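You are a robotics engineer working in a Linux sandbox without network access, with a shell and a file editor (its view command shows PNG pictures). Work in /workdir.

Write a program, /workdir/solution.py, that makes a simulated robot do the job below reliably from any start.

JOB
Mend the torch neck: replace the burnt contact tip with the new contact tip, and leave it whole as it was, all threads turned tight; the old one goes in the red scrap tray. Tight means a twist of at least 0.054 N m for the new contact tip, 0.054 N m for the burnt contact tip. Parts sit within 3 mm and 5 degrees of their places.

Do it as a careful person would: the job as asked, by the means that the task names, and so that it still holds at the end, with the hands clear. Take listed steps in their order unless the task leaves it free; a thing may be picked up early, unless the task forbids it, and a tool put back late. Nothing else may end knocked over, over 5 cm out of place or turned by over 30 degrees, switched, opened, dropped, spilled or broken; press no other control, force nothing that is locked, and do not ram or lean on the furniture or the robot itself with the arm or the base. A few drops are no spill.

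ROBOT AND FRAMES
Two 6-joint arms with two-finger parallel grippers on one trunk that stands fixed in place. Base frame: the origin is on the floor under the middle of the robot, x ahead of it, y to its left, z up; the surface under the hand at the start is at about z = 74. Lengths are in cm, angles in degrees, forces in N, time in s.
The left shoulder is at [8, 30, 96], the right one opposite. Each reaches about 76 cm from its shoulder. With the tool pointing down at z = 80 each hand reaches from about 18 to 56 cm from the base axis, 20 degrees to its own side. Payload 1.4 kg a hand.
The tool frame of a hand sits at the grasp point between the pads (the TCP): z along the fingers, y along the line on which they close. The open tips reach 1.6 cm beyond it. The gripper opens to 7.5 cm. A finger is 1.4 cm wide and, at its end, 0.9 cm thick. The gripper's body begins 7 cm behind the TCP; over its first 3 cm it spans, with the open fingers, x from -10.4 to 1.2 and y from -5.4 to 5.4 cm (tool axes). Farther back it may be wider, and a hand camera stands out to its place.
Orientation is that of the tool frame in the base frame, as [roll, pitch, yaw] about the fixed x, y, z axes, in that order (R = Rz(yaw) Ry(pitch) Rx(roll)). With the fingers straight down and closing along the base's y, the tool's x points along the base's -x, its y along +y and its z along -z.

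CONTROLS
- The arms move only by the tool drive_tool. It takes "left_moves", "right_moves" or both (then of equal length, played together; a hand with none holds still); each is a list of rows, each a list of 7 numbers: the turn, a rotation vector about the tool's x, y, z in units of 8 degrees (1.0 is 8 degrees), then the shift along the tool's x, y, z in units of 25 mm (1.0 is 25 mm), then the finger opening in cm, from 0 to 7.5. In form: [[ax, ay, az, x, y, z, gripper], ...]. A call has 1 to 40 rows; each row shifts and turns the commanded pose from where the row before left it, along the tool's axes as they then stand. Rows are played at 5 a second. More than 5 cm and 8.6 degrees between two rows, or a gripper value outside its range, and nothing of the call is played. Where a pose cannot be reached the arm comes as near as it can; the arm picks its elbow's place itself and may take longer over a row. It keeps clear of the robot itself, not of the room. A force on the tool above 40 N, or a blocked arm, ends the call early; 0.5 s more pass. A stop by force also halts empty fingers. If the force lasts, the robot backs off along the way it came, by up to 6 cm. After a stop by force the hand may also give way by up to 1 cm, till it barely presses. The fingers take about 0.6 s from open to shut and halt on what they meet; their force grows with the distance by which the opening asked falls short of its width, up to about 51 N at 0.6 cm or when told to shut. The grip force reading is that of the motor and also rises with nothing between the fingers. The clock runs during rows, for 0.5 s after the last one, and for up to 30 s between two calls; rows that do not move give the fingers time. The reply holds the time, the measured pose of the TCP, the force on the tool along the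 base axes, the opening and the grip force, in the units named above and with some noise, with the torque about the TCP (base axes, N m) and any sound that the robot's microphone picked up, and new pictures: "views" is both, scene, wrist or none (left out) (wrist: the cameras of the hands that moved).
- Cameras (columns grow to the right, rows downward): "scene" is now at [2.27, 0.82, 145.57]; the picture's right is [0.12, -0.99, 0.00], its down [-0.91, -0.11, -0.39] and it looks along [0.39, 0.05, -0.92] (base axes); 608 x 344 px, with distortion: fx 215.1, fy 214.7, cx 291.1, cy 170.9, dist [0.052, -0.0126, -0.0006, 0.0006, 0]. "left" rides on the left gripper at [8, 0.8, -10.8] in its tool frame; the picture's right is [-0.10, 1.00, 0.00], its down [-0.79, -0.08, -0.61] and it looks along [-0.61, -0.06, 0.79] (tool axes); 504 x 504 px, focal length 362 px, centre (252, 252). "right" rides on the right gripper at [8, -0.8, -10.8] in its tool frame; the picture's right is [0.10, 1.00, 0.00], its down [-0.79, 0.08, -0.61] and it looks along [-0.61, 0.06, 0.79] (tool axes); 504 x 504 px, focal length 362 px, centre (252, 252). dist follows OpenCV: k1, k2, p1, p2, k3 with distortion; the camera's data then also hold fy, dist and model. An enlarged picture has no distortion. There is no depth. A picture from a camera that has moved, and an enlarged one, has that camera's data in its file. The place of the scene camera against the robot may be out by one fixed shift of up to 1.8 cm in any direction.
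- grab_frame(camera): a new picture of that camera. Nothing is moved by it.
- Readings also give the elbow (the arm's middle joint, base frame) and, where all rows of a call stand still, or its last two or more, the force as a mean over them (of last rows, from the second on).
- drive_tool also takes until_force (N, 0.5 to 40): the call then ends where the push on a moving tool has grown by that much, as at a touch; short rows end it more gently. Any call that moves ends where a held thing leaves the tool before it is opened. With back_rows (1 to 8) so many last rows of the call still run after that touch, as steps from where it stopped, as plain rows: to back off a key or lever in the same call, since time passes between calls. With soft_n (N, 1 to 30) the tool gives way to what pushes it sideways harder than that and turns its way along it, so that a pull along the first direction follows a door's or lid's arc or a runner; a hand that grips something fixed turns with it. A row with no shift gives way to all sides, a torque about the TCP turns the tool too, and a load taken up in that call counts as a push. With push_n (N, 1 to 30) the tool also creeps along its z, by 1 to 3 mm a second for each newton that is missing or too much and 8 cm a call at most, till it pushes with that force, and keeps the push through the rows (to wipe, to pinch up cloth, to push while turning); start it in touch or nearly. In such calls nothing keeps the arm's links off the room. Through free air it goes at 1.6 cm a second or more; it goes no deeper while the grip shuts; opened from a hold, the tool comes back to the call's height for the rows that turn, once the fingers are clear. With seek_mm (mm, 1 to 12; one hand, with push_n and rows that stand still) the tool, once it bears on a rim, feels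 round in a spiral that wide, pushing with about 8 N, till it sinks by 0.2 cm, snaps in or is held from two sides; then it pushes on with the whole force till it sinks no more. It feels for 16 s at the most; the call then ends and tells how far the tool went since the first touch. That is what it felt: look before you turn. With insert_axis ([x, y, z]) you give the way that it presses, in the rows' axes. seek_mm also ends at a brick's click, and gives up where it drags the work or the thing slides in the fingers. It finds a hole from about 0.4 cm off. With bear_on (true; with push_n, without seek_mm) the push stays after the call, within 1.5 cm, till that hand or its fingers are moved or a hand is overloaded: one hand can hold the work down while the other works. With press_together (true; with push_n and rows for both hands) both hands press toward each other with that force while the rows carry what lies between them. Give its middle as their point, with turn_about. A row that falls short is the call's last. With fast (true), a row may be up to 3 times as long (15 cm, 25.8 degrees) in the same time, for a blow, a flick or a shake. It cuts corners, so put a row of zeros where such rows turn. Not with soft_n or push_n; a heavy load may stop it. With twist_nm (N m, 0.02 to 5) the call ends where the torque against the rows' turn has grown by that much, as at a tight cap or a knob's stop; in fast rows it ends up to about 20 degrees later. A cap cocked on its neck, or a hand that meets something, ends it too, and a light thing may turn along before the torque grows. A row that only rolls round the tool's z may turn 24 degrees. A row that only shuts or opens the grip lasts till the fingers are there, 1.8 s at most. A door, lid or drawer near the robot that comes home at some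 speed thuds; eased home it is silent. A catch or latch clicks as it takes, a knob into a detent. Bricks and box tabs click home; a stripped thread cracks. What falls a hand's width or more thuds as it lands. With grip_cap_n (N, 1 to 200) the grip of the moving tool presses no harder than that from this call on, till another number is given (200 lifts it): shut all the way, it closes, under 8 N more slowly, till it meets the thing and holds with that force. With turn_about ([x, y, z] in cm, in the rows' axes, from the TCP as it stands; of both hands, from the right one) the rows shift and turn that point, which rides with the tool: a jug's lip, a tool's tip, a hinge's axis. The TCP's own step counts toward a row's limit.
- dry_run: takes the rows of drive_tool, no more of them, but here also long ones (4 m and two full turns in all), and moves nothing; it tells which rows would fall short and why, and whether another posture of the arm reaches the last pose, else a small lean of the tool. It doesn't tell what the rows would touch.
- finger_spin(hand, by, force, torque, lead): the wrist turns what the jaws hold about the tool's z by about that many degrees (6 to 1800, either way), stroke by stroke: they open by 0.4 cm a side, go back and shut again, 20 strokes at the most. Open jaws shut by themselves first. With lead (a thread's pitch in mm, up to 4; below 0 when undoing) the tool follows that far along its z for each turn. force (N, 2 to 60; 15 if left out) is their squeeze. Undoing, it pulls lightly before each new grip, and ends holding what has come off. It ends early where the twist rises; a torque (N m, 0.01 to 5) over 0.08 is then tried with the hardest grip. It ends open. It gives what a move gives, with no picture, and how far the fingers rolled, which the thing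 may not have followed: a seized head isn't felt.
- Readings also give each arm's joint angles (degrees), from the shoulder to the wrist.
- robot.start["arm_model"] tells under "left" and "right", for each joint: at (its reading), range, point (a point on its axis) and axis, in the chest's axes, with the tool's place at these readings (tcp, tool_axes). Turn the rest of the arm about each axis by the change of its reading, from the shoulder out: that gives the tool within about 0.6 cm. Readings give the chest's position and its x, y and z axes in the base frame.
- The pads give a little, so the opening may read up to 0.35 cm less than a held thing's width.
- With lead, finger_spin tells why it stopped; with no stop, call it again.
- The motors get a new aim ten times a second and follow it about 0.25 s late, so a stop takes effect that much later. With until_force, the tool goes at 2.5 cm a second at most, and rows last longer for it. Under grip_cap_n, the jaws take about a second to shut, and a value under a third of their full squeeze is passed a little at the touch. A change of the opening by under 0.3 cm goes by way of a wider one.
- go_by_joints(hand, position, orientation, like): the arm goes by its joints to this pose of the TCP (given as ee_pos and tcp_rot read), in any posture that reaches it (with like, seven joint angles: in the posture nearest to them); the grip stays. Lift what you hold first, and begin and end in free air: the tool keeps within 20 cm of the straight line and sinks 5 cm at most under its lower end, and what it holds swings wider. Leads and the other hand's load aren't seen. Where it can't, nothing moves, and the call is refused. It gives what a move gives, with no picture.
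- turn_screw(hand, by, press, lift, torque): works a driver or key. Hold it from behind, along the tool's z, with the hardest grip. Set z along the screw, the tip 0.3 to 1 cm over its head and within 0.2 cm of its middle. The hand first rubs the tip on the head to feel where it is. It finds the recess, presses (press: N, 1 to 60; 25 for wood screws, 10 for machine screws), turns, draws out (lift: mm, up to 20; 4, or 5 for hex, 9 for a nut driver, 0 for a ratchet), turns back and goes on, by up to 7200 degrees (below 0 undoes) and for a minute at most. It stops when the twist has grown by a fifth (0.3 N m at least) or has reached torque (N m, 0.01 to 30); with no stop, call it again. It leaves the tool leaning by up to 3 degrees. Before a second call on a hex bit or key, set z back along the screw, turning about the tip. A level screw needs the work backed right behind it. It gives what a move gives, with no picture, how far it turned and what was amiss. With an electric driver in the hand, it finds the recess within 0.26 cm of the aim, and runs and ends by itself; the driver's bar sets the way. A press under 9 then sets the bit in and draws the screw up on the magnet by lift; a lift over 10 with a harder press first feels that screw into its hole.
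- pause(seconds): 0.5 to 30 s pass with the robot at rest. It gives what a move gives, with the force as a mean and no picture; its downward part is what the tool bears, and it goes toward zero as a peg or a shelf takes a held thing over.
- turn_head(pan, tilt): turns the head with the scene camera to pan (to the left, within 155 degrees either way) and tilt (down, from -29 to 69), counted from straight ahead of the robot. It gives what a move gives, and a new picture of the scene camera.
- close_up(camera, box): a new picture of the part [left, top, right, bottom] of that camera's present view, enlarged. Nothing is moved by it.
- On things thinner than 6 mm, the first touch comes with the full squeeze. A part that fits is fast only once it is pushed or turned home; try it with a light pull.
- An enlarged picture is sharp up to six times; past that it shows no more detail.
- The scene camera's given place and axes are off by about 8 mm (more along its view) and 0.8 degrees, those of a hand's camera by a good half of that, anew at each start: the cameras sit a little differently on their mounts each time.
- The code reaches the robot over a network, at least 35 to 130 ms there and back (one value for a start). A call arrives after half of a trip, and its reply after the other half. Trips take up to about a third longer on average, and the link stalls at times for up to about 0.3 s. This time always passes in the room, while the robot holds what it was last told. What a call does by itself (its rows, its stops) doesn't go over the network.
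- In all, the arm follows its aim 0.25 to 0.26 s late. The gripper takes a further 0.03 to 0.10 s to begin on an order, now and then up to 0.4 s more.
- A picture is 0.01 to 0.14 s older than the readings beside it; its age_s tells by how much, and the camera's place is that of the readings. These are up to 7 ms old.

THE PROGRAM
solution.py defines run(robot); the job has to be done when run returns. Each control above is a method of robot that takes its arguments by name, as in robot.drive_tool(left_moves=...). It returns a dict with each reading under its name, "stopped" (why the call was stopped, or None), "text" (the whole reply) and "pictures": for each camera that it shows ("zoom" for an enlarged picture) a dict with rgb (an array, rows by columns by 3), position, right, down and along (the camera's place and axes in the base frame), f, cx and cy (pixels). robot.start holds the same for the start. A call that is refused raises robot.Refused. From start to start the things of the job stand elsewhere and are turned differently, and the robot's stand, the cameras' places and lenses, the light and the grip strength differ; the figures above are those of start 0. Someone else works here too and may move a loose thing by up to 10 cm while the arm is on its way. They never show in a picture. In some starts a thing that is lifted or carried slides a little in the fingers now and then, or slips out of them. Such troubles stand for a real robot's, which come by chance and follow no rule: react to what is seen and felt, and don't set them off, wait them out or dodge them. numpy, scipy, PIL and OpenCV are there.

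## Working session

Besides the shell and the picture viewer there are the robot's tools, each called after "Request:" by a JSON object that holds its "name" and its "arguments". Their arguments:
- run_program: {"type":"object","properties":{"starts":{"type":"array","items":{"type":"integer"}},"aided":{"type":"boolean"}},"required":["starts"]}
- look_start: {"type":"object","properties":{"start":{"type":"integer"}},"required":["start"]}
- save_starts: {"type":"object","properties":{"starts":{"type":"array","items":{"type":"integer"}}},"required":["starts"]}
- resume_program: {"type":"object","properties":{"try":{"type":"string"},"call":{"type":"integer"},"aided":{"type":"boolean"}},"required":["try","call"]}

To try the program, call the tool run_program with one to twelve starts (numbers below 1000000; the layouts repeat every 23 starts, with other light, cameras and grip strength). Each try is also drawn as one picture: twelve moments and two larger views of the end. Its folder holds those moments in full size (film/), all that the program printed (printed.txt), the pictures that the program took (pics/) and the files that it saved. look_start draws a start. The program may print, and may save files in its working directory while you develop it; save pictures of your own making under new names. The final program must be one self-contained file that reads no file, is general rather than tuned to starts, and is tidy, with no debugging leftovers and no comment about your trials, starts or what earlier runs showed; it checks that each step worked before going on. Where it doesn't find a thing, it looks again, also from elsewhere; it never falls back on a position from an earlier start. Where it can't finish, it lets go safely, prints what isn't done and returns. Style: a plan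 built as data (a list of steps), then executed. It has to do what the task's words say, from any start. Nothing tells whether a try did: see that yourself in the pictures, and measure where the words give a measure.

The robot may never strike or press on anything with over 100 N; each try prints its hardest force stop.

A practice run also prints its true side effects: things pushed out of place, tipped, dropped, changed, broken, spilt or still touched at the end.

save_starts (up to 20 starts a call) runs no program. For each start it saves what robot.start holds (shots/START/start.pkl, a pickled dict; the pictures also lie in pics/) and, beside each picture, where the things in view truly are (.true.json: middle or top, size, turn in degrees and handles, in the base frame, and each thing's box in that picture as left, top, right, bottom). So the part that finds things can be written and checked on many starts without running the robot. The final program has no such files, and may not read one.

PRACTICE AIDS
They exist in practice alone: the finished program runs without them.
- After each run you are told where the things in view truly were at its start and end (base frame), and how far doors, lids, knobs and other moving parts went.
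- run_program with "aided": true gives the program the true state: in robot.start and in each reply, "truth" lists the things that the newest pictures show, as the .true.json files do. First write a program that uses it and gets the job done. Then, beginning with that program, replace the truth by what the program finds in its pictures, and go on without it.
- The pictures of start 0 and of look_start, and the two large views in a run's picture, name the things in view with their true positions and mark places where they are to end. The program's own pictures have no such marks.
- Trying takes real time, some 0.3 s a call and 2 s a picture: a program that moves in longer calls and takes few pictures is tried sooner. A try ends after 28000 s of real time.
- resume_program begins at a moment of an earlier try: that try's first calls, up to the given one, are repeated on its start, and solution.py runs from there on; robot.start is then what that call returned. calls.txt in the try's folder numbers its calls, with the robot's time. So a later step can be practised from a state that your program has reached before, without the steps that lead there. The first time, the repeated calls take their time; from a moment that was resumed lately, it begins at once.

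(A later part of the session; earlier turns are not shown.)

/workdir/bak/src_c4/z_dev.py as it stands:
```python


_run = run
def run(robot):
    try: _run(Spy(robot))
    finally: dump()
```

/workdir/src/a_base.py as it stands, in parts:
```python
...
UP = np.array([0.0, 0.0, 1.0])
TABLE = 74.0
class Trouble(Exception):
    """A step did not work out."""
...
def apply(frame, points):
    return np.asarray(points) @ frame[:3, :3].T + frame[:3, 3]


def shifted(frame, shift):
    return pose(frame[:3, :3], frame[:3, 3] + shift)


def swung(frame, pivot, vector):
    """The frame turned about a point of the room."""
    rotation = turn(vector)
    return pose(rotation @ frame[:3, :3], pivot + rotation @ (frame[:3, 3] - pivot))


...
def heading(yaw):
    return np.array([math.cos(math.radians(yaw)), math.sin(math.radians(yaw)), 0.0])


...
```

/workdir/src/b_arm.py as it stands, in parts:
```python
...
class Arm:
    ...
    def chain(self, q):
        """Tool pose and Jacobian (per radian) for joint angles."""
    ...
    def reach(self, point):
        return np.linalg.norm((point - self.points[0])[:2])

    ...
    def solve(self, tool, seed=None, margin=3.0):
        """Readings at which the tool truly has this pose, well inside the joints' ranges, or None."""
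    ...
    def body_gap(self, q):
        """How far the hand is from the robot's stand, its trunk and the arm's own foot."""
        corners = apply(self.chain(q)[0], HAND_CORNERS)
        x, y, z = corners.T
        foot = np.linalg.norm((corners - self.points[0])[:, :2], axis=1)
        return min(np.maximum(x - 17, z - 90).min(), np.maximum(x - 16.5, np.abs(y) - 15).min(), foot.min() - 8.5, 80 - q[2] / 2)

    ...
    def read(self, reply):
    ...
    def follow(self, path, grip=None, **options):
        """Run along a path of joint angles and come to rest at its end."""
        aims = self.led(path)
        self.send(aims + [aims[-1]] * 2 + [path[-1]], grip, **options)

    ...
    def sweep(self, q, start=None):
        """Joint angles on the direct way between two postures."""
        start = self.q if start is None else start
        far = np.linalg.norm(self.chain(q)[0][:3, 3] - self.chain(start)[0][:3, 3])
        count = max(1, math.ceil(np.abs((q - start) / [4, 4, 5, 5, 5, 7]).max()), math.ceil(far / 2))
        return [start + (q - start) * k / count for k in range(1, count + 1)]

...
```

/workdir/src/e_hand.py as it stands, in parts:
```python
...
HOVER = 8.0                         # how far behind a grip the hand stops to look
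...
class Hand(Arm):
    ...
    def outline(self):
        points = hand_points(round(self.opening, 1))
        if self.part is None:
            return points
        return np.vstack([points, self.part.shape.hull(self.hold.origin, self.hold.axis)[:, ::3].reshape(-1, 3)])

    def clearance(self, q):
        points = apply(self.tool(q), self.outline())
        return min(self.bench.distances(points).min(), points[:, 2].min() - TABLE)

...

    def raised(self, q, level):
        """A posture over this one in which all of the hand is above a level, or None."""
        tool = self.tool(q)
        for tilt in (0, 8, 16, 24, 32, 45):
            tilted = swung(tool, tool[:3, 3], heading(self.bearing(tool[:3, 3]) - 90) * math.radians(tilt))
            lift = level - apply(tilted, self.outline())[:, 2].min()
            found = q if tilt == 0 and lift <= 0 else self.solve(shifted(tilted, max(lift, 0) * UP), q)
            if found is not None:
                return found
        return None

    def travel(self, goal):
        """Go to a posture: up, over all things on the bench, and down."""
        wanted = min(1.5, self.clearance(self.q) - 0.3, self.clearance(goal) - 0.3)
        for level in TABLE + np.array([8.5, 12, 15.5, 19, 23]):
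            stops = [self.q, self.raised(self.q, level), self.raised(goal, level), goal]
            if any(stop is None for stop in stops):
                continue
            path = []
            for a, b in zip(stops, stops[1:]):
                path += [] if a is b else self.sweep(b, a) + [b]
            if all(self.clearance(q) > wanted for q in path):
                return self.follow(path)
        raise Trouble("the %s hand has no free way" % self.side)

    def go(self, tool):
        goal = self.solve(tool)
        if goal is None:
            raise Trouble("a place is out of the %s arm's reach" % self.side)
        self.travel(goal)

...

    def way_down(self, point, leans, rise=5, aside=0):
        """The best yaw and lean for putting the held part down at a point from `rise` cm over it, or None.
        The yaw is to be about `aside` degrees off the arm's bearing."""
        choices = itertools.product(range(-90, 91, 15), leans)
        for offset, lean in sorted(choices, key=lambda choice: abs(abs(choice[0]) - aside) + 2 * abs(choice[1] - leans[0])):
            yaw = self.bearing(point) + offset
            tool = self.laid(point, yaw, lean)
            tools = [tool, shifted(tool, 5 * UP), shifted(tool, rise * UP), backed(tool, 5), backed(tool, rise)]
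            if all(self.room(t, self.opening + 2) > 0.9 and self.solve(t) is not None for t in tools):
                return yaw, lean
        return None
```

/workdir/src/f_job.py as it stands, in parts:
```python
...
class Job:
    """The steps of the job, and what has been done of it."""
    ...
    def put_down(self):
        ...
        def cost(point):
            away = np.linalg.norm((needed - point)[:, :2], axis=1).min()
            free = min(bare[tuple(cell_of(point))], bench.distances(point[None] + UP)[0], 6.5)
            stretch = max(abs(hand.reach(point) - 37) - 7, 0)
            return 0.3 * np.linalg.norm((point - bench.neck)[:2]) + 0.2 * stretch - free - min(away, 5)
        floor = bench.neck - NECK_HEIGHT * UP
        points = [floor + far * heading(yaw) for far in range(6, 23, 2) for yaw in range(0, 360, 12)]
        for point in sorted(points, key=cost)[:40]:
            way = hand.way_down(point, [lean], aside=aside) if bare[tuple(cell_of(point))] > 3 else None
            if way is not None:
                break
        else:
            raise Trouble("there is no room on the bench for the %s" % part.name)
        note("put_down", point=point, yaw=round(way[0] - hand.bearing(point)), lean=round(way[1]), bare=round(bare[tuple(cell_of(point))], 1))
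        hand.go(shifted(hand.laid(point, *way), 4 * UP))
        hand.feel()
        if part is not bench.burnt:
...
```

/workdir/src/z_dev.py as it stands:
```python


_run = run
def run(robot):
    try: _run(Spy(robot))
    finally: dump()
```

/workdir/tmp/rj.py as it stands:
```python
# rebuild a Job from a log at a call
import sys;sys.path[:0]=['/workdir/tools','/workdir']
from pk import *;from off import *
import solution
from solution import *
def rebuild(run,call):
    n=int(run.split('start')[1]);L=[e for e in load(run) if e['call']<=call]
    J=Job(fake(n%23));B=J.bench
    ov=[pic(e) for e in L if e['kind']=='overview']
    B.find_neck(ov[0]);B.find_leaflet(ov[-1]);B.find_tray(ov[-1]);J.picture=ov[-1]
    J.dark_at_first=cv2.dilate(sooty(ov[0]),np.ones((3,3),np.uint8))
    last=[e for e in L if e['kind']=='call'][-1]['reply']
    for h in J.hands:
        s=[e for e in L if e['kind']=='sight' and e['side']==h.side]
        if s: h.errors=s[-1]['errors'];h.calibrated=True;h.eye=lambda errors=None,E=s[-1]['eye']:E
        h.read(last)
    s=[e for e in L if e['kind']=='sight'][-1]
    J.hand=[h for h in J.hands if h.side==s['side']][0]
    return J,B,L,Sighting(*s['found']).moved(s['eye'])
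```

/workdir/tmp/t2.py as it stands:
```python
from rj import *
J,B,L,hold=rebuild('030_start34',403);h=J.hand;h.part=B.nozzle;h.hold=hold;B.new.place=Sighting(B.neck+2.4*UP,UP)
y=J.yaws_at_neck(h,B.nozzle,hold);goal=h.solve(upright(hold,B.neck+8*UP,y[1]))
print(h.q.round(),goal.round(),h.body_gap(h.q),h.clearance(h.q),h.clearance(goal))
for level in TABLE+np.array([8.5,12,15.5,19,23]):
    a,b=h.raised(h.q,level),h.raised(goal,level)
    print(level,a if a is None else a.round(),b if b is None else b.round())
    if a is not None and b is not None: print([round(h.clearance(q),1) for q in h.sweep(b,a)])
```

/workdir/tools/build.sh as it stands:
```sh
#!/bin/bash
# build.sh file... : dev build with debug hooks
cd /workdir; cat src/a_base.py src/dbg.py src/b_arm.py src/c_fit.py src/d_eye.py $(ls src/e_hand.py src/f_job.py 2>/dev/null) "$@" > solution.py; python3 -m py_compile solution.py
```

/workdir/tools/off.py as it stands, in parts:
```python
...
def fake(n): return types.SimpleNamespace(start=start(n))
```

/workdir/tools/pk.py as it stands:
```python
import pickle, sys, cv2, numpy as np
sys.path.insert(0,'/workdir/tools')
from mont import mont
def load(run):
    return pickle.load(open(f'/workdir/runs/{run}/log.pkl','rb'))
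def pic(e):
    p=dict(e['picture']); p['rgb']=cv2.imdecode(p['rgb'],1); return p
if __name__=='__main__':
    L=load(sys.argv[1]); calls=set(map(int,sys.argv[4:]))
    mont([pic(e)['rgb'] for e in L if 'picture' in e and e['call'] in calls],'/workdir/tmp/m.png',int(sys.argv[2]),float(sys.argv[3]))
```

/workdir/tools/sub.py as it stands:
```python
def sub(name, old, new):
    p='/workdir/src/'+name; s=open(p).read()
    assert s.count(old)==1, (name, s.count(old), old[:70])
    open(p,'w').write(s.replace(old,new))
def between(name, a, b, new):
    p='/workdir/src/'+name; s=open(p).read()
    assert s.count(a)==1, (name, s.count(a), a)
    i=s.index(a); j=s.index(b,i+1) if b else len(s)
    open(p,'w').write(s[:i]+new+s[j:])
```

```bash
cd /workdir; cat > tmp/e3.py <<'E'
import sys;sys.path.insert(0,'/workdir/tools')
from sub import *
between('e_hand.py','    def raised','    def go(','''    def raised(self, q, level):
        """A posture over this one in which all of the hand is above a level; failing that, the same posture."""
        tool = self.tool(q)
        bearing = self.bearing(tool[:3, 3])
        for tilt, out in ((0, 0), (8, 0), (0, 3), (16, 0), (-8, 3), (24, 0), (0, 7), (32, 0), (45, 0), (30, -5)):
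            tilted = swung(tool, tool[:3, 3], heading(bearing - 90) * math.radians(tilt))
            lift = level - apply(tilted, self.outline())[:, 2].min()
            if tilt == 0 and lift <= 0:
                break
            found = self.solve(shifted(tilted, max(lift, 0) * UP + out * heading(bearing)), q, margin=2)
            if found is not None:
                return found
        return q

    def travel(self, goal):
        """Go to a posture: up, over all things on the bench, and down; if need be, by way of the middle of the reach."""
        wanted = min(1.5, self.clearance(self.q) - 0.3, self.clearance(goal) - 0.3)
        gap = min(0.3, self.body_gap(self.q) - 0.3)
        middles = [[]] + [[np.array([bearing, 5, 85, 65, 90, 0])] for bearing in ((self.q + goal)[0] / 2, self.q[0], goal[0])]
        for middle, level in itertools.product(middles, TABLE + np.array([8.5, 12, 15.5, 19, 23])):
            stops = [self.q, self.raised(self.q, level), *middle, self.raised(goal, level), goal]
            path = []
            for a, b in zip(stops, stops[1:]):
                path += [] if a is b else self.sweep(b, a) + [b]
            if all(self.clearance(q) > wanted and self.body_gap(q) > gap for q in path):
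                return self.follow(path)
        raise Trouble("the %s hand has no free way" % self.side)

''')
sub('f_job.py','hand.way_down(point, [lean], aside=aside)','hand.way_down(point, [lean], HOVER + 2, aside)')
sub('e_hand.py','def way_down(self, point, leans, rise=5, aside=0):','def way_down(self, point, leans, rise, aside=0):')
E
python3 tmp/e3.py; tools/build.sh src/z_dev.py; cat >> tmp/t2.py <<'E'
print(h.tool(np.array([53, 5, 85, 65, 90, 0.])).round(1), h.body_gap(np.array([75, 5, 85, 65, 90, 0.])))
h.follow=lambda p:print('path',len(p),[round(h.body_gap(q),1) for q in p])
h.travel(goal)
E
cd tmp; python3 t2.py
```

```text
[64. 32. 95. 38. 88. -8.] [53. 43. 50. 72. 91.  3.] 1.3510211818117526 4.012463198761275 1.6008193850639405
82.5 [64. 30. 93. 42. 88. -8.] [53. 43. 50. 72. 91.  3.]
[np.float64(4.3), np.float64(4.2), np.float64(3.2), np.float64(2.3), np.float64(1.4), np.float64(0.5), np.float64(0.4), np.float64(0.3), np.float64(1.6)]
86.0 [64. 28. 88. 49. 88. -8.] [53. 43. 50. 72. 91.  3.]
[np.float64(5.6), np.float64(4.4), np.float64(3.3), np.float64(2.2), np.float64(1.5), np.float64(0.8), np.float64(0.6), np.float64(1.6)]
89.5 [64. 27. 82. 56. 88. -8.] [53. 43. 50. 72. 91.  3.]
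[np.float64(6.2), np.float64(4.9), np.float64(3.7), np.float64(2.8), np.float64(1.6), np.float64(1.0), np.float64(1.6)]
93.0 [64. 26. 74. 64. 88. -8.] [53. 43. 47. 74. 91.  3.]
[np.float64(7.3), np.float64(5.9), np.float64(4.3), np.float64(3.0), np.float64(2.1), np.float64(2.1)]
97.0 [64. 28. 63. 74. 88. -8.] [53. 34. 54. 68. 91.  3.]
[np.float64(9.4), np.float64(8.2), np.float64(7.1), np.float64(6.4), np.float64(6.0), np.float64(5.9)]
[[ -0.5  -0.8   0.2  28. ]
 [ -0.8   0.6   0.3  -3. ]
 [ -0.4  -0.   -0.9 104.3]
 [  0.    0.    0.    1. ]] -7.818595638092997
path 17 [np.float64(1.5), np.float64(1.6), np.float64(1.6), np.float64(1.6), np.float64(1.5), np.float64(1.4), np.float64(1.3), np.float64(1.3), np.float64(2.9), np.float64(4.6), np.float64(6.3), np.float64(7.3), np.float64(8.3), np.float64(9.4), np.float64(9.4), np.float64(9.4), np.float64(9.4)]
```

```bash
cd /workdir; sed -i 's/np.array(\[bearing, 5, 85, 65, 90, 0\])/np.array([bearing, 22, 62, 75, 90, 0])/' src/e_hand.py; tools/build.sh src/z_dev.py; sed -i 's/5, 85, 65, 90/22, 62, 75, 90/g' tmp/t2.py; cd tmp; python3 t2.py | tail -5 | cut -c1-100
```

```text
[[ -0.5  -0.8   0.2  31.2]
 [ -0.8   0.6   0.3   1.1]
 [ -0.3  -0.   -0.9 104.6]
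 [  0.    0.    0.    1. ]] -6.357969408191471
path 17 [np.float64(1.5), np.float64(1.6), np.float64(1.6), np.float64(1.6), np.float64(1.5), np.flo
```

Request:
{"name": "run_program", "arguments": {"starts": [24,34,36,37,38,39,40,41,42,43,44,45], "aided": true}}

```text
start 24: the program ran to its end; ended at 869 s after 419 calls; force stops 0; side effects: none; picture: runs/031_start24/film.png
truly, at the start (base frame, cm): new contact tip middle [47.4, -21.2, 76.1], turned -42.0 degrees; gas nozzle middle [44.9, -3.0, 87.9], turned -90.0 degrees; red scrap tray top [34.4, 16.0, 74.4], turned 90.0 degrees; red scrap tray middle [34.4, 16.0, 75.4], turned -90.0 degrees; yellow plug middle [37.0, 50.5, 74.7], turned 0.0 degrees; blue plug middle [44.8, 50.1, 74.7], turned 0.0 degrees; green plug middle [29.2, 49.7, 74.7], turned 0.0 degrees; red plug middle [40.9, 52.7, 74.7], turned 0.0 degrees; black plug middle [33.1, 52.1, 74.7], turned 0.0 degrees; leaflet middle [63.6, -4.1, 87.3], turned -89.0 degrees
truly, at the end (base frame, cm): new contact tip middle [44.9, -3.0, 88.9], turned 67.0 degrees; gas nozzle middle [44.8, -3.0, 87.9], turned -133.0 degrees; burnt contact tip middle [35.1, 17.5, 76.5], turned -15.0 degrees; red scrap tray top [34.4, 16.0, 74.4], turned 90.0 degrees; green plug middle [29.2, 49.7, 74.7], turned 0.0 degrees; black plug middle [33.1, 52.1, 74.7], turned 0.0 degrees; yellow plug middle [37.0, 50.5, 74.7], turned 0.0 degrees; red plug middle [40.9, 52.7, 74.7], turned 0.0 degrees; blue plug middle [44.8, 50.1, 74.7], turned 0.0 degrees; red scrap tray middle [34.4, 16.0, 75.4], turned -90.0 degrees
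Done: the new tip is tight, the nozzle is on, and the burnt tip is in the scrap tray.

start 34: the program ran to its end; ended at 816 s after 394 calls; force stops 0; side effects: none; picture: runs/031_start34/film.png
truly, at the start (base frame, cm): new contact tip middle [29.6, -0.5, 76.1], turned -91.0 degrees; gas nozzle middle [34.9, 7.0, 87.9], turned -90.0 degrees; red scrap tray top [24.4, 26.0, 74.4], turned 90.0 degrees; red scrap tray middle [24.4, 26.0, 75.4], turned -90.0 degrees; leaflet middle [65.6, 14.1, 87.3], turned -92.0 degrees; yellow plug middle [27.0, 60.5, 74.7], turned 0.0 degrees; green plug middle [19.2, 59.7, 74.7], turned 0.0 degrees; black plug middle [23.1, 62.1, 74.7], turned 0.0 degrees
truly, at the end (base frame, cm): gas nozzle middle [35.0, 6.9, 87.9], turned -168.0 degrees; burnt contact tip middle [23.4, 25.1, 76.5], turned 167.0 degrees; red scrap tray top [24.4, 26.0, 74.4], turned 90.0 degrees; red scrap tray middle [24.4, 26.0, 75.4], turned -90.0 degrees; yellow plug middle [27.0, 60.5, 74.7], turned 0.0 degrees; blue plug middle [34.8, 60.1, 74.7], turned 0.0 degrees; green plug middle [19.2, 59.7, 74.7], turned 0.0 degrees; black plug middle [23.1, 62.1, 74.7], turned 0.0 degrees
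Trouble: the left arm stopped: stopped in row 23 (left hand): the held thing left the tool; the commanded pose is now the measured one
Done: the new tip is tight, the nozzle is on, and the burnt tip is in the scrap tray.

start 36: the program ran to its end; ended at 914 s after 439 calls; force stops 0; side effects: none; picture: runs/031_start36/film.png
truly, at the start (base frame, cm): new contact tip middle [34.3, -21.8, 76.1], turned -3.0 degrees; gas nozzle middle [39.9, -8.0, 87.9], turned -90.0 degrees; red scrap tray top [29.4, 11.0, 74.4], turned 90.0 degrees; blue plug middle [39.8, 45.1, 74.7], turned 0.0 degrees; yellow plug middle [32.0, 45.5, 74.7], turned 0.0 degrees; red plug middle [35.9, 47.7, 74.7], turned 0.0 degrees; black plug middle [28.1, 47.1, 74.7], turned 0.0 degrees; red scrap tray middle [29.4, 11.0, 75.4], turned -90.0 degrees; green plug middle [24.2, 44.7, 74.7], turned 0.0 degrees; leaflet middle [73.9, -1.3, 87.3], turned -97.0 degrees
truly, at the end (base frame, cm): new contact tip middle [39.9, -8.0, 88.9], turned 77.0 degrees; gas nozzle middle [39.9, -8.0, 87.9], turned 169.0 degrees; red scrap tray top [29.4, 11.0, 74.4], turned 90.0 degrees; yellow plug middle [32.0, 45.5, 74.7], turned 0.0 degrees; green plug middle [24.2, 44.7, 74.7], turned 0.0 degrees; black plug middle [28.1, 47.1, 74.7], turned 0.0 degrees; red plug middle [35.9, 47.7, 74.7], turned 0.0 degrees; blue plug middle [39.8, 45.1, 74.7], turned 0.0 degrees; red scrap tray middle [29.4, 11.0, 75.4], turned -90.0 degrees
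Trouble: the right arm stopped: stopped in row 9 (right hand): the held thing left the tool; the commanded pose is now the measured one
Done: the new tip is tight, the nozzle is on, and the burnt tip is in the scrap tray.

start 37: the program ran to its end; ended at 844 s after 408 calls; force stops 0; side effects: none; picture: runs/031_start37/film.png
truly, at the start (base frame, cm): new contact tip middle [38.1, -5.4, 76.1], turned -173.0 degrees; gas nozzle middle [39.9, 2.0, 87.9], turned -90.0 degrees; red scrap tray top [30.6, 4.4, 74.4], turned -84.0 degrees; blue plug middle [39.8, 55.1, 74.7], turned 0.0 degrees; yellow plug middle [32.0, 55.5, 74.7], turned 0.0 degrees; red plug middle [35.9, 57.7, 74.7], turned 0.0 degrees; red scrap tray middle [30.6, 4.4, 75.4], turned 96.0 degrees; leaflet middle [65.9, -5.8, 87.3], turned -92.0 degrees
truly, at the end (base frame, cm): new contact tip middle [39.9, 2.0, 88.9], turned -90.0 degrees; gas nozzle middle [39.9, 2.0, 87.9], turned -87.0 degrees; burnt contact tip middle [31.3, 3.5, 76.5], turned -72.0 degrees; red scrap tray top [30.6, 4.4, 74.4], turned -84.0 degrees; yellow plug middle [32.0, 55.5, 74.7], turned 0.0 degrees; green plug middle [24.2, 54.7, 74.7], turned 0.0 degrees; black plug middle [28.1, 57.1, 74.7], turned 0.0 degrees; blue plug middle [39.8, 55.1, 74.7], turned 0.0 degrees; red plug middle [35.9, 57.7, 74.7], turned 0.0 degrees; red scrap tray middle [30.6, 4.4, 75.4], turned 96.0 degrees
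Done: the new tip is tight, the nozzle is on, and the burnt tip is in the scrap tray.

start 38: the program ran to its end; ended at 814 s after 406 calls; force stops 0; side effects: none; picture: runs/031_start38/film.png
truly, at the start (base frame, cm): new contact tip middle [43.5, -17.8, 76.1], turned -87.0 degrees; gas nozzle middle [44.9, -13.0, 87.9], turned -90.0 degrees; red scrap tray top [34.4, 6.0, 74.4], turned 90.0 degrees; yellow plug middle [37.0, 40.5, 74.7], turned 0.0 degrees; blue plug middle [44.8, 40.1, 74.7], turned 0.0 degrees; red plug middle [40.9, 42.7, 74.7], turned 0.0 degrees; black plug middle [33.1, 42.1, 74.7], turned 0.0 degrees; green plug middle [29.2, 39.7, 74.7], turned 0.0 degrees; red scrap tray middle [34.4, 6.0, 75.4], turned -90.0 degrees; leaflet middle [64.1, -1.1, 87.3], turned -94.0 degrees
truly, at the end (base frame, cm): new contact tip middle [44.9, -13.0, 88.9], turned -48.0 degrees; gas nozzle middle [44.9, -13.0, 87.9], turned -74.0 degrees; burnt contact tip middle [34.7, 6.7, 76.5], turned -117.0 degrees; red scrap tray top [34.4, 6.0, 74.4], turned 90.0 degrees; green plug middle [29.2, 39.7, 74.7], turned 0.0 degrees; black plug middle [33.1, 42.1, 74.7], turned 0.0 degrees; yellow plug middle [37.0, 40.5, 74.7], turned 0.0 degrees; red plug middle [40.9, 42.7, 74.7], turned 0.0 degrees; blue plug middle [44.8, 40.1, 74.7], turned 0.0 degrees; red scrap tray middle [34.4, 6.0, 75.4], turned -90.0 degrees
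Done: the new tip is tight, the nozzle is on, and the burnt tip is in the scrap tray.

start 39: the program ran to its end; ended at 833 s after 402 calls; force stops 0; side effects: none; picture: runs/031_start39/film.png
truly, at the start (base frame, cm): new contact tip middle [37.4, -17.4, 76.1], turned -164.0 degrees; gas nozzle middle [36.7, -12.7, 87.9], turned -135.0 degrees; red scrap tray top [42.7, 8.2, 74.4], turned 45.0 degrees; leaflet middle [54.5, -41.0, 87.3], turned -129.0 degrees; red scrap tray middle [42.7, 8.2, 75.4], turned -135.0 degrees; green plug middle [62.9, 35.6, 74.7], turned -45.0 degrees; black plug middle [67.3, 34.6, 74.7], turned -45.0 degrees; yellow plug middle [68.9, 30.7, 74.7], turned -45.0 degrees; red plug middle [73.3, 29.5, 74.7], turned -45.0 degrees; blue plug middle [74.2, 24.9, 74.7], turned -45.0 degrees
truly, at the end (base frame, cm): new contact tip middle [36.7, -12.7, 88.9], turned -146.0 degrees; gas nozzle middle [36.7, -12.7, 87.9], turned -141.0 degrees; red scrap tray top [42.7, 8.2, 74.4], turned 45.0 degrees; leaflet middle [54.5, -41.0, 87.3], turned -129.0 degrees; green plug middle [62.9, 35.6, 74.7], turned -45.0 degrees; red scrap tray middle [42.7, 8.2, 75.4], turned -135.0 degrees; black plug middle [67.3, 34.6, 74.7], turned -45.0 degrees
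Done: the new tip is tight, the nozzle is on, and the burnt tip is in the scrap tray.

start 40: the program ran to its end; ended at 870 s after 413 calls; force stops 0; side effects: none; picture: runs/031_start40/film.png
truly, at the start (base frame, cm): new contact tip middle [44.8, 2.1, 76.1], turned 45.0 degrees; gas nozzle middle [39.9, 7.0, 87.9], turned -90.0 degrees; red scrap tray top [29.4, 26.0, 74.4], turned 90.0 degrees; red scrap tray middle [29.4, 26.0, 75.4], turned -90.0 degrees; blue plug middle [39.8, 60.1, 74.7], turned 0.0 degrees; leaflet middle [63.3, -6.3, 87.3], turned -76.0 degrees
truly, at the end (base frame, cm): gas nozzle middle [40.0, 7.0, 87.9], turned -92.0 degrees; burnt contact tip middle [29.3, 25.3, 76.5], turned -45.0 degrees; red scrap tray top [29.4, 26.0, 74.4], turned 90.0 degrees; red scrap tray middle [29.4, 26.0, 75.4], turned -90.0 degrees; green plug middle [24.2, 59.7, 74.7], turned 0.0 degrees; yellow plug middle [32.0, 60.5, 74.7], turned 0.0 degrees; black plug middle [28.1, 62.1, 74.7], turned 0.0 degrees; blue plug middle [39.8, 60.1, 74.7], turned 0.0 degrees; red plug middle [35.9, 62.7, 74.7], turned 0.0 degrees
Done: the new tip is tight, the nozzle is on, and the burnt tip is in the scrap tray.

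start 41: the program ran to its end; ended at 847 s after 394 calls; force stops 0; side effects: none; picture: runs/031_start41/film.png
truly, at the start (base frame, cm): new contact tip middle [43.0, -13.3, 76.1], turned -112.0 degrees; gas nozzle middle [44.9, 2.0, 87.9], turned -90.0 degrees; red scrap tray top [34.4, 21.0, 74.4], turned 90.0 degrees; red scrap tray middle [34.4, 21.0, 75.4], turned -90.0 degrees; blue plug middle [44.8, 55.1, 74.7], turned 0.0 degrees; yellow plug middle [37.0, 55.5, 74.7], turned 0.0 degrees; red plug middle [40.9, 57.7, 74.7], turned 0.0 degrees; leaflet middle [68.6, 2.4, 87.3], turned -98.0 degrees
truly, at the end (base frame, cm): new contact tip middle [44.9, 2.0, 88.9], turned -96.0 degrees; gas nozzle middle [44.8, 2.1, 88.2], turned -76.0 degrees; burnt contact tip middle [34.4, 21.0, 76.5], turned -131.0 degrees; red scrap tray top [34.4, 21.0, 74.4], turned 90.0 degrees; green plug middle [29.2, 54.7, 74.7], turned 0.0 degrees; yellow plug middle [37.0, 55.5, 74.7], turned 0.0 degrees; black plug middle [33.1, 57.1, 74.7], turned 0.0 degrees; red scrap tray middle [34.4, 21.0, 75.4], turned -90.0 degrees; red plug middle [40.9, 57.7, 74.7], turned 0.0 degrees; blue plug middle [44.8, 55.1, 74.7], turned 0.0 degrees
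Done: the new tip is tight, the nozzle is on, and the burnt tip is in the scrap tray.

start 42: the program ran to its end; ended at 845 s after 411 calls; force stops 0; side effects: none; picture: runs/031_start42/film.png
truly, at the start (base frame, cm): new contact tip middle [45.5, 3.6, 76.1], turned -174.0 degrees; gas nozzle middle [39.9, 7.0, 87.9], turned -90.0 degrees; red scrap tray top [29.4, 26.0, 74.4], turned 90.0 degrees; red scrap tray middle [29.4, 26.0, 75.4], turned -90.0 degrees; leaflet middle [61.8, 7.5, 87.3], turned -82.0 degrees
truly, at the end (base frame, cm): new contact tip middle [39.9, 7.0, 88.9], turned -141.0 degrees; gas nozzle middle [39.9, 7.0, 87.9], turned -89.0 degrees; burnt contact tip middle [29.5, 25.3, 76.5], turned -44.0 degrees; red scrap tray top [29.4, 26.0, 74.4], turned 90.0 degrees; red scrap tray middle [29.4, 26.0, 75.4], turned -90.0 degrees; green plug middle [24.2, 59.7, 74.7], turned 0.0 degrees; yellow plug middle [32.0, 60.5, 74.7], turned 0.0 degrees; blue plug middle [39.8, 60.1, 74.7], turned 0.0 degrees; red plug middle [35.9, 62.7, 74.7], turned 0.0 degrees
Done: the new tip is tight, the nozzle is on, and the burnt tip is in the scrap tray.

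start 43: the program ran to its end; ended at 803 s after 387 calls; force stops 0; side effects: none; picture: runs/031_start43/film.png
truly, at the start (base frame, cm): new contact tip middle [56.1, -24.9, 76.1], turned 20.0 degrees; gas nozzle middle [44.9, -13.0, 87.9], turned -90.0 degrees; red scrap tray top [34.4, 6.0, 74.4], turned 90.0 degrees; yellow plug middle [37.0, 40.5, 74.7], turned 0.0 degrees; blue plug middle [44.8, 40.1, 74.7], turned 0.0 degrees; red plug middle [40.9, 42.7, 74.7], turned 0.0 degrees; black plug middle [33.1, 42.1, 74.7], turned 0.0 degrees; green plug middle [29.2, 39.7, 74.7], turned 0.0 degrees; red scrap tray middle [34.4, 6.0, 75.4], turned -90.0 degrees; leaflet middle [67.1, -0.2, 87.3], turned -100.0 degrees
truly, at the end (base frame, cm): gas nozzle middle [44.9, -13.0, 87.9], turned -147.0 degrees; burnt contact tip middle [34.8, 6.4, 76.5], turned -115.0 degrees; red scrap tray top [34.4, 6.0, 74.4], turned 90.0 degrees; green plug middle [29.2, 39.7, 74.7], turned 0.0 degrees; black plug middle [33.1, 42.1, 74.7], turned 0.0 degrees; yellow plug middle [37.0, 40.5, 74.7], turned 0.0 degrees; red plug middle [40.9, 42.7, 74.7], turned 0.0 degrees; blue plug middle [44.8, 40.1, 74.7], turned 0.0 degrees; red scrap tray middle [34.4, 6.0, 75.4], turned -90.0 degrees
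Done: the new tip is tight, the nozzle is on, and the burnt tip is in the scrap tray.

start 44: the program ran to its end; ended at 863 s after 422 calls; force stops 0; side effects: none; picture: runs/031_start44/film.png
truly, at the start (base frame, cm): new contact tip middle [41.5, -17.8, 76.1], turned 79.0 degrees; gas nozzle middle [43.8, -12.7, 87.9], turned -135.0 degrees; red scrap tray top [49.8, 8.2, 74.4], turned 45.0 degrees; red scrap tray middle [49.8, 8.2, 75.4], turned -135.0 degrees; leaflet middle [73.0, -27.6, 87.3], turned -135.0 degrees; green plug middle [69.9, 35.6, 74.7], turned -45.0 degrees; black plug middle [74.4, 34.6, 74.7], turned -45.0 degrees; yellow plug middle [76.0, 30.7, 74.7], turned -45.0 degrees; red plug middle [80.3, 29.5, 74.7], turned -45.0 degrees; blue plug middle [81.2, 24.9, 74.7], turned -45.0 degrees
truly, at the end (base frame, cm): new contact tip middle [43.8, -12.7, 88.9], turned 138.0 degrees; gas nozzle middle [43.8, -12.6, 87.9], turned -115.0 degrees; burnt contact tip middle [50.0, 8.3, 75.0], turned -49.0 degrees; red scrap tray top [49.8, 8.2, 74.4], turned 45.0 degrees; red scrap tray middle [49.8, 8.2, 75.4], turned -135.0 degrees
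Done: the new tip is tight, the nozzle is on, and the burnt tip is in the scrap tray.

start 45: the program ran to its end; ended at 833 s after 399 calls; force stops 0; side effects: none; picture: runs/031_start45/film.png
truly, at the start (base frame, cm): new contact tip middle [29.3, -5.8, 76.1], turned -14.0 degrees; gas nozzle middle [39.9, -3.0, 87.9], turned -90.0 degrees; blue plug middle [39.8, 50.1, 74.7], turned 0.0 degrees; red scrap tray middle [48.7, -6.0, 75.4], turned -165.0 degrees; leaflet middle [72.4, -4.1, 87.3], turned -94.0 degrees
truly, at the end (base frame, cm): new contact tip middle [39.9, -3.0, 88.9], turned 12.0 degrees; gas nozzle middle [39.9, -3.0, 87.9], turned -90.0 degrees; red scrap tray top [48.7, -6.0, 74.4], turned 15.0 degrees; yellow plug middle [32.0, 50.5, 74.7], turned 0.0 degrees; green plug middle [24.2, 49.7, 74.7], turned 0.0 degrees; black plug middle [28.1, 52.1, 74.7], turned 0.0 degrees; blue plug middle [39.8, 50.1, 74.7], turned 0.0 degrees; red plug middle [35.9, 52.7, 74.7], turned 0.0 degrees
Done: the new tip is tight, the nozzle is on, and the burnt tip is in the scrap tray.
```

```bash
cd /workdir; for d in runs/031_start*; do echo "== $d $(grep -E 'calibrate \[' $d/log.txt | tail -1 | grep -o 'rms.*')"; grep -E "peck|height name=noz|TROUBLE|ELSEW" $d/log.txt | cut -c1-110; grep "TRUE burnt" $d/log.txt | tail -1; grep "TRUE red scrap tray" $d/log.txt | tail -1; done
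```

```text
== runs/031_start24 rms 0.76
#244 t483 peck aim=[-0.45  0.04  0.  ] foot=[-0.4  -0.02 -0.14] rim=-0.25 force=[ 0.5 -0.8  1.7]
#254 t495 peck aim=[-0.02  0.06  0.  ] foot=[ 0.01  0.02 -0.38] rim=-0.1 force=[-0.7  0.5  2.1]
#396 t839 peck aim=[0. 0. 0.] foot=[-0.23 -0.19 -1.43] rim=-0.25 force=[ 2.5  0.5 -0.3]
#418 t862 height name=nozzle height=-0.09211838557813512 plain=[-0.05  0.07  0.05]
#205   TRUE burnt contact tip [35.1, 17.5, 76.6] tilt 1 yaw -15.0
#1   TRUE red scrap tray [34.4, 16.0, 75.4] tilt 0 yaw -90.0
== runs/031_start34 rms 0.60
#64 t106 TROUBLE what=the left arm stopped: stopped in row 23 (left hand): the held thing left the tool; the c
#229 t452 peck aim=[-0.16  0.42  0.  ] foot=[-0.19  0.41 -0.13] rim=-0.25 force=[0.  0.1 4.1]
#237 t461 peck aim=[0.07 0.03 0.  ] foot=[-0.02  0.04 -0.42] rim=-0.14 force=[-0.8  1.1  0.5]
#376 t792 peck aim=[0. 0. 0.] foot=[-0.16  0.08 -1.21] rim=-0.25 force=[ 0.8 -0.4 -1.3]
#393 t811 height name=nozzle height=0.19270953449392603 plain=[-0.    0.07  0.19]
#197   TRUE burnt contact tip [23.4, 25.1, 76.5] tilt 0 yaw 167.0
#1   TRUE red scrap tray [24.4, 26.0, 75.4] tilt 0 yaw -90.0
== runs/031_start36 rms 0.58
#246 t486 peck aim=[-0.45 -0.02  0.  ] foot=[-0.45 -0.01 -0.17] rim=-0.25 force=[-0.7 -0.7  0.9]
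#257 t500 peck aim=[-0.02  0.09  0.  ] foot=[-0.04  0.05 -0.41] rim=-0.13 force=[-2.8 -1.3  0.9]
#380 t821 TROUBLE what=the right arm stopped: stopped in row 9 (right hand): the held thing left the tool; the
#421 t889 peck aim=[0. 0. 0.] foot=[-0.22 -0.07 -1.34] rim=-0.25 force=[-0.2  0.7 -0.2]
#438 t908 height name=nozzle height=-0.06695311398344761 plain=[-0.04  0.02 -0.06]
#206   TRUE burnt contact tip [29.6, 11.7, 76.5] tilt 1 yaw 8.0
#1   TRUE red scrap tray [29.4, 11.0, 75.4] tilt 0 yaw -90.0
== runs/031_start37 rms 0.53
#241 t464 peck aim=[-0.15  0.43  0.  ] foot=[-0.18  0.41 -0.14] rim=-0.25 force=[-0.5  0.6  2.1]
#250 t475 peck aim=[0.08 0.05 0.  ] foot=[ 0.01  0.06 -0.44] rim=-0.14 force=[-1.3  1.3  0. ]
#390 t819 peck aim=[0. 0. 0.] foot=[-0.2   0.11 -1.49] rim=-0.25 force=[ 0.3  0.2 -1.5]
#407 t838 height name=nozzle height=0.06668026486371725 plain=[ 0.03 -0.01 -0.01]
#204   TRUE burnt contact tip [31.3, 3.5, 76.5] tilt 0 yaw -72.0
#1   TRUE red scrap tray [30.6, 4.4, 75.4] tilt 0 yaw 96.0
== runs/031_start38 rms 0.72
#234 t447 peck aim=[-0.45  0.06  0.  ] foot=[-0.44  0.09 -0.07] rim=-0.25 force=[-2.1 -0.7  1.4]
#243 t458 peck aim=[-0.02  0.06  0.  ] foot=[-0.04  0.1  -0.37] rim=-0.07 force=[-1.7 -0.5  2.8]
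#388 t789 peck aim=[0. 0. 0.] foot=[-0.24 -0.09 -1.52] rim=-0.25 force=[ 0.6  0.2 -0.3]
#405 t808 height name=nozzle height=-0.056635968913457235 plain=[-0.09  0.09 -0.02]
#192   TRUE burnt contact tip [34.7, 6.7, 76.5] tilt 1 yaw -117.0
#1   TRUE red scrap tray [34.4, 6.0, 75.4] tilt 0 yaw -90.0
== runs/031_start39 rms 0.70
#231 t457 peck aim=[-0.44 -0.09  0.  ] foot=[-0.57  0.05 -0.06] rim=-0.25 force=[-1.2 -1.7  3.3]
#241 t470 peck aim=[ 0.01 -0.01  0.  ] foot=[-0.05 -0.02 -0.34] rim=-0.06 force=[-2.2 -1.3  1.5]
#384 t809 peck aim=[0. 0. 0.] foot=[-0.26 -0.1  -0.95] rim=-0.25 force=[-1.5  0.7  1.4]
#401 t828 height name=nozzle height=0.007803818231320703 plain=[-0.02  0.    0.  ]
#195   TRUE burnt contact tip [43.9, 9.4, 76.5] tilt 0 yaw -171.0
#1   TRUE red scrap tray [42.7, 8.2, 75.4] tilt 0 yaw -135.0
== runs/031_start40 rms 0.48
#239 t475 peck aim=[-0.2  0.4  0. ] foot=[-0.19  0.46 -0.13] rim=-0.25 force=[-0.3  0.6  3.1]
#247 t485 peck aim=[0.09 0.05 0.  ] foot=[ 0.05  0.11 -0.45] rim=-0.15 force=[-1.6  1.7  0.3]
#398 t848 peck aim=[0. 0. 0.] foot=[-0.17  0.1  -1.71] rim=-0.25 force=[-0.3  0.2 -0.8]
#412 t864 height name=nozzle height=0.02553011414191242 plain=[-0.08 -0.   -0.01]
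#204   TRUE burnt contact tip [29.3, 25.3, 76.5] tilt 1 yaw -45.0
#1   TRUE red scrap tray [29.4, 26.0, 75.4] tilt 0 yaw -90.0
== runs/031_start41 rms 0.69
#225 t462 peck aim=[-0.18  0.41  0.  ] foot=[-0.2   0.42 -0.14] rim=-0.25 force=[-0.9  0.6  2.2]
#234 t473 peck aim=[0.1  0.02 0.  ] foot=[ 0.1   0.07 -0.42] rim=-0.14 force=[-1.6  1.4  0.6]
#372 t816 peck aim=[0. 0. 0.] foot=[-0.16  0.14 -1.76] rim=-0.25 force=[-2.7  1.  -0.8]
#393 t840 height name=nozzle height=0.20684881410231237 plain=[-0.03 -0.06  0.37]
#190   TRUE burnt contact tip [34.4, 21.0, 76.5] tilt 1 yaw -131.0
#1   TRUE red scrap tray [34.4, 21.0, 75.4] tilt 0 yaw -90.0
== runs/031_start42 rms 0.64
#235 t458 peck aim=[-0.19  0.41  0.  ] foot=[-0.2   0.42 -0.15] rim=-0.25 force=[-1.4  0.6  2.2]
#243 t468 peck aim=[0.05 0.03 0.  ] foot=[-0.02  0.03 -0.4 ] rim=-0.11 force=[-1.9  0.8  0.3]
#394 t821 peck aim=[0. 0. 0.] foot=[-0.19  0.13 -1.54] rim=-0.25 force=[ 0.9 -0.5 -0.4]
#410 t839 height name=nozzle height=0.08634695854663899 plain=[-0.01 -0.07 -0.01]
#201   TRUE burnt contact tip [29.6, 25.3, 76.6] tilt 1 yaw -44.0
#1   TRUE red scrap tray [29.4, 26.0, 75.4] tilt 0 yaw -90.0
== runs/031_start43 rms 0.81
#228 t447 peck aim=[-0.45  0.05  0.  ] foot=[-0.44 -0.01 -0.18] rim=-0.25 force=[-1.4 -0.4  2.5]
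#236 t456 peck aim=[0.04 0.1  0.  ] foot=[-0.01  0.05 -0.42] rim=-0.16 force=[ 0.  -0.6  1.7]
#371 t781 peck aim=[0. 0. 0.] foot=[-0.19 -0.12 -1.66] rim=-0.25 force=[ 0.2 -0.4 -1.5]
#386 t798 height name=nozzle height=0.04535353422303667 plain=[-0.08  0.13  0.03]
#191   TRUE burnt contact tip [34.8, 6.5, 76.5] tilt 1 yaw -115.0
#1   TRUE red scrap tray [34.4, 6.0, 75.4] tilt 0 yaw -90.0
== runs/031_start44 rms 0.69
#236 t463 peck aim=[-0.45  0.05  0.  ] foot=[-0.54  0.09 -0.11] rim=-0.25 force=[-1.6 -0.3  1.6]
#246 t475 peck aim=[-0.01  0.06  0.  ] foot=[-0.07  0.06 -0.38] rim=-0.09 force=[-1.9 -0.2  0.9]
#403 t838 peck aim=[0. 0. 0.] foot=[-0.21 -0.09 -1.45] rim=-0.25 force=[ 0.3  0.3 -0.9]
#421 t858 height name=nozzle height=0.028612557169151343 plain=[-0.06  0.01 -0.01]
#202   TRUE burnt contact tip [50.0, 8.3, 75.0] tilt 90 yaw -49.0
#1   TRUE red scrap tray [49.8, 8.2, 75.4] tilt 0 yaw -135.0
== runs/031_start45 rms 0.74
#236 t464 peck aim=[-0.45 -0.06  0.  ] foot=[-0.44 -0.05 -0.17] rim=-0.25 force=[-1.3 -0.9  1.1]
#244 t473 peck aim=[0.01 0.04 0.  ] foot=[-0.05 -0.03 -0.41] rim=-0.13 force=[-1.1 -1.   1.3]
#381 t809 peck aim=[0. 0. 0.] foot=[-0.18 -0.11 -1.64] rim=-0.25 force=[ 0.2  0.1 -0.5]
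#398 t827 height name=nozzle height=-0.08673836369367227 plain=[-0.06  0.04 -0.07]
#200   TRUE burnt contact tip [48.8, -5.8, 76.5] tilt 0 yaw -45.0
#1   TRUE red scrap tray [48.7, -6.0, 75.4] tilt 0 yaw -165.0
```

```bash
cd /workdir; tail -42 runs/031_start41/log.txt | cut -c1-170
```

```text
#347 t775 sight NOZZLE q0.91 s0.99 room [36.06  0.04 74.11] [0.  0.4] tool [ 0.37 -0.22 10.95] [-14.5   0. ]
#350 t780 sight NOZZLE q0.88 s0.93 room [35.94 -0.09 74.09] [-0.   0.3] tool [-0.46 -0.1   6.47] [-13.2   0.1]
#352 t783 sight NOZZLE q0.93 s0.95 room [35.96 -0.04 74.08] [-0.1  0.5] tool [ 0.39 -0.02  3.14] [-13.7  -0.1]
#355   TRUE gas nozzle [34.4, 0.8, 79.3] tilt 1 yaw -100.0
#356   TRUE gas nozzle [34.1, 1.7, 84.3] tilt 0 yaw -100.0
#357 t792 sight NOZZLE q0.85 s0.94 room [35.28  0.98 80.96] [-0.1  0.4] tool [ 0.37 -0.    3.14] [-13.6  -0. ]
#358   TRUE gas nozzle [44.7, 2.3, 95.3] tilt 1 yaw -75.0
#360 t799 sight NOZZLE q0.83 s0.90 room [45.92  1.88 91.8 ] [ 0.9 -0.7] tool [ 0.37 -0.    3.14] [-13.7  -0. ]
#361 t799 sight HOLDER q0.82 s0.67 room [46.1   1.53 84.42] [-0.2  0.4] tool [ 1.66 -0.17 10.41] [-12.2   0.2]
#363   TRUE gas nozzle [44.8, 2.1, 95.3] tilt 1 yaw -74.0
#363 t803 settle miss=[-0.17 -0.05 -0.04 -0.16 -0.82 -1.97] tries=1
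#364   TRUE gas nozzle [44.8, 2.3, 91.3] tilt 1 yaw -76.0
#365 t806 sight NOZZLE q0.84 s0.94 room [45.98  1.87 87.81] [ 0.8 -0.6] tool [ 0.37 -0.    3.14] [-13.7   0. ]
#366 t806 sight HOLDER q0.64 s0.51 room [46.11  1.58 84.43] [-0.3  0.5] tool [ 0.86 -0.17  6.49] [-12.2   0.3]
#368   TRUE gas nozzle [44.9, 2.1, 92.0] tilt 1 yaw -74.0
#368 t811 settle miss=[-0.06 -0.03  0.02 -0.09 -0.64 -1.54] tries=1
#370 t813 settle miss=[-0.02 -0.04 -0.23 -0.28 -0.91 -1.73] tries=1
#372   TRUE gas nozzle [44.9, 2.1, 89.4] tilt 3 yaw -74.0
#372 t816 peck aim=[0. 0. 0.] foot=[-0.16  0.14 -1.76] rim=-0.25 force=[-2.7  1.  -0.8]
#373   TRUE gas nozzle [45.0, 1.9, 88.8] tilt 3 yaw -74.0
#373 t817 push foot=[ 0.07 -0.02  0.98] force=[ 3.4 -3.9  1.7]
#374 t818 push foot=[ 0.08 -0.02  0.94] force=[ 4.1 -2.8  1.3]
#375 t819 push foot=[ 0.08 -0.02  0.87] force=[ 3.8 -3.8  2.6]
#376   TRUE gas nozzle [45.0, 2.0, 88.7] tilt 1 yaw -75.0
#376 t820 push foot=[ 0.08 -0.03  0.77] force=[ 2.5 -2.4  2.7]
#377 t822 push foot=[ 0.07 -0.02  0.71] force=[ 2.7 -2.3  5. ]
#378   TRUE gas nozzle [44.9, 2.0, 88.5] tilt 1 yaw -75.0
#378 t822 push foot=[ 0.08 -0.03  0.53] force=[ 2.  -1.5  3.8]
#379 t824 push foot=[ 0.09 -0.    0.46] force=[ 1.4 -2.   6.6]
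#380 t825 push foot=[0.09 0.   0.41] force=[ 2.4 -1.5  6.1]
#381 t826 push foot=[0.09 0.   0.36] force=[ 1.1 -1.3  7.6]
#382 t827 push foot=[ 0.09 -0.    0.32] force=[ 2.  -1.4  8.7]
#383   TRUE gas nozzle [44.8, 2.0, 88.3] tilt 1 yaw -75.0
#383 t828 push foot=[ 0.1  -0.02  0.26] force=[ 1.1 -1.  10. ]
#384 t829 push foot=[ 0.1  -0.02  0.22] force=[-0.6 -0.3 11.2]
#385 t830 push foot=[ 0.1  -0.03  0.17] force=[-0.3 -0.3 11.9]
#386   TRUE gas nozzle [44.8, 2.1, 88.2] tilt 3 yaw -76.0
#386 t831 push foot=[ 0.11 -0.01  0.06] force=[-0.8  0.7 14. ]
#388 t833 pull aim=0.6 rose=0.17 force=[ 0.3  0.2 -7.5]
#393 t840 sight NOZZLE q0.90 s0.93 room [46.15  1.56 84.77] [-2.   1.6] tool [ 0.22  0.01 11.02] [-13.5   0.1]
#393 t840 height name=nozzle height=0.20684881410231237 plain=[-0.03 -0.06  0.37]
#393 t840 STEP name=draw the hands clear
```

```bash
cd /workdir; for d in runs/031_start* runs/030_start23; do echo "== $d pushes $(grep -c ' push ' $d/log.txt)"; grep -B1 -A2 -E "!!.*snap" $d/log.txt | grep -E "push|snap" | cut -c1-110; done; grep "TRUE gas" runs/031_start34/log.txt | tail -3
```

```text
== runs/031_start24 pushes 15
#410 !! drive_tool None ['heard: snap']
#410 t853 push foot=[-0.01  0.05 -0.19] force=[-0.1 -1.2 15.5]
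#411 t854 push foot=[-0.01  0.05 -0.22] force=[-3.4 -2.7 17.5]
== runs/031_start34 pushes 10
#384 t800 push foot=[ 0.1  -0.35  0.08] force=[-7.9 10.3 13.2]
#385 !! drive_tool None ['heard: snap']
#385 t801 push foot=[ 0.11 -0.36 -0.02] force=[-9.7 13.9 17.9]
#386 t802 push foot=[ 0.07 -0.5  -0.05] force=[-11.2  16.1  20.1]
== runs/031_start36 pushes 10
#429 t897 push foot=[ 0.01  0.1  -0.01] force=[-2.9 -1.3 10.8]
#430 !! drive_tool None ['heard: snap']
#430 t898 push foot=[-0.03  0.12 -0.15] force=[-3.2 -2.4 12.4]
#431 t899 push foot=[-0.02  0.12 -0.17] force=[-4.  -3.2 15.7]
== runs/031_start37 pushes 10
#399 !! drive_tool None ['heard: snap']
#399 t828 push foot=[-0.   -0.03 -0.28] force=[-0.3 -0.2 13.9]
#400 t829 push foot=[-0.   -0.03 -0.31] force=[-1.1  1.1 16.1]
== runs/031_start38 pushes 10
#397 !! drive_tool None ['heard: snap']
#397 t798 push foot=[ 0.04  0.04 -0.18] force=[-0.6 -1.5 11.6]
#398 t799 push foot=[ 0.04  0.04 -0.18] force=[-0.2 -0.8 15.2]
== runs/031_start39 pushes 10
#393 !! drive_tool None ['heard: snap']
#393 t818 push foot=[-0.05 -0.06 -0.16] force=[-0.8 -0.6 10.8]
#394 t819 push foot=[-0.04 -0.01 -0.2 ] force=[-2.1 -1.1 15.4]
== runs/031_start40 pushes 7
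#404 !! drive_tool None ['heard: snap']
#404 t854 push foot=[ 0.02 -0.02 -0.17] force=[-3.4  2.4 10.9]
#405 t855 push foot=[ 0.03 -0.04 -0.2 ] force=[-4.8  4.2 14.9]
== runs/031_start41 pushes 14
== runs/031_start42 pushes 9
#402 !! drive_tool None ['heard: snap']
#402 t829 push foot=[-0.01 -0.05 -0.26] force=[-1.7  1.  14.7]
#403 t830 push foot=[-0.01 -0.05 -0.29] force=[-1.6  0.1 14.2]
== runs/031_start43 pushes 8
#378 !! drive_tool None ['heard: snap']
#378 t788 push foot=[ 0.02  0.08 -0.14] force=[-3.6 -1.2 12.8]
#379 t789 push foot=[ 0.03  0.08 -0.17] force=[-4.2 -2.5 13.9]
== runs/031_start44 pushes 11
#413 !! drive_tool None ['heard: snap']
#413 t848 push foot=[ 0.15  0.01 -0.25] force=[-1.4 -0.6 13.6]
#414 t849 push foot=[ 0.15  0.01 -0.27] force=[-1.3  0.1 16.7]
== runs/031_start45 pushes 10
#390 !! drive_tool None ['heard: snap']
#390 t818 push foot=[-0.01  0.09 -0.27] force=[-0.3 -0.8 15.7]
#391 t818 push foot=[-0.02  0.08 -0.28] force=[-0.3 -0.1 16.8]
== runs/030_start23 pushes 8
#411 !! drive_tool None ['heard: snap']
#411 t828 push foot=[ 0.03  0.08 -0.14] force=[-2.9 -1.7 12.8]
#412 t829 push foot=[ 0.04  0.09 -0.15] force=[-3.4 -2.3 14.5]
#381   TRUE gas nozzle [35.0, 7.0, 88.5] tilt 1 yaw -170.0
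#382   TRUE gas nozzle [35.0, 6.9, 88.3] tilt 2 yaw -169.0
#384   TRUE gas nozzle [35.0, 6.9, 88.0] tilt 3 yaw -168.0
```

```bash
cd /workdir; cat > tmp/k1.py <<'E'
from rj import *
for n in (24,34,36,37,41,44,45):
    L=load(f'031_start{n}');J=Job(fake(n%23));side=[e for e in L if e['kind']=='sight'][-1]['side'];h=[x for x in J.hands if x.side==side][0]
    A,Bm=[],[];last=None
    for e in L:
        if e['kind']=='call': last=e['reply']
        if e['kind']=='stroke':
            h.read(last);T,Jc=h.chain(h.q);Jc[:3]/=100
            A.append(e['lag']);Bm.append(Jc.T@np.r_[h.force,h.moment])
    A,Bm=np.array(A),np.array(Bm)
    print(n,side,'K',np.array([np.polyfit(A[:,j],Bm[:,j],1)[0] for j in range(6)]).round(3),'off',np.array([np.polyfit(A[:,j],Bm[:,j],1)[1] for j in range(6)]).round(2),'lagsd',A.std(0).round(1),'r',np.array([np.corrcoef(A[:,j],Bm[:,j])[0,1] for j in range(6)]).round(2))
E
cd tmp; python3 k1.py
```

```text
24 right K [ 0.46  0.35 -0.19  0.06 -0.03  0.22] off [-0.05  0.98  1.31  1.08 -0.05 -0.  ] lagsd [0.3 0.2 0.5 0.6 1.1 1.1] r [ 0.38  0.36 -0.48  0.3  -0.22  0.98]
34 left K [ 0.24  0.09 -0.13  0.02 -0.03  0.16] off [ 0.06  0.19  0.92  0.68 -0.03  0.01] lagsd [0.3 0.2 0.2 0.2 1.3 1. ] r [ 0.38  0.08 -0.13  0.05 -0.39  0.97]
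36 right K [ 0.11  0.38  0.04 -0.04 -0.07  0.18] off [ 0.09  0.73  0.92  0.82 -0.03  0.02] lagsd [0.3 0.2 0.2 0.3 1.1 1.1] r [ 0.17  0.39  0.06 -0.09 -0.59  0.99]
37 left K [ 0.17 -0.35 -0.    0.05 -0.02  0.17] off [ 0.1  -0.39  0.94  0.89 -0.01 -0.02] lagsd [0.3 0.2 0.3 0.3 1.1 1.2] r [ 0.22 -0.22 -0.    0.1  -0.26  0.98]
41 left K [-0.01 -0.53  0.13 -0.03  0.01  0.21] off [ 0.09 -0.6   0.92  1.07 -0.02 -0.01] lagsd [0.2 0.3 0.5 0.4 1.1 1.1] r [-0.01 -0.46  0.28 -0.06  0.07  0.99]
44 right K [ 0.07 -0.25  0.21 -0.04  0.    0.17] off [ 0.12 -0.11  0.76  0.82 -0.06  0.  ] lagsd [0.3 0.2 0.2 0.3 1.3 1.2] r [ 0.08 -0.2   0.31 -0.07  0.03  0.98]
45 right K [ 0.37 -0.24 -0.04  0.17 -0.02  0.21] off [ 0.06 -0.16  1.09  1.06 -0.06  0.02] lagsd [0.3 0.2 0.3 0.3 1.  0.9] r [ 0.4  -0.2  -0.04  0.37 -0.2   0.98]
```

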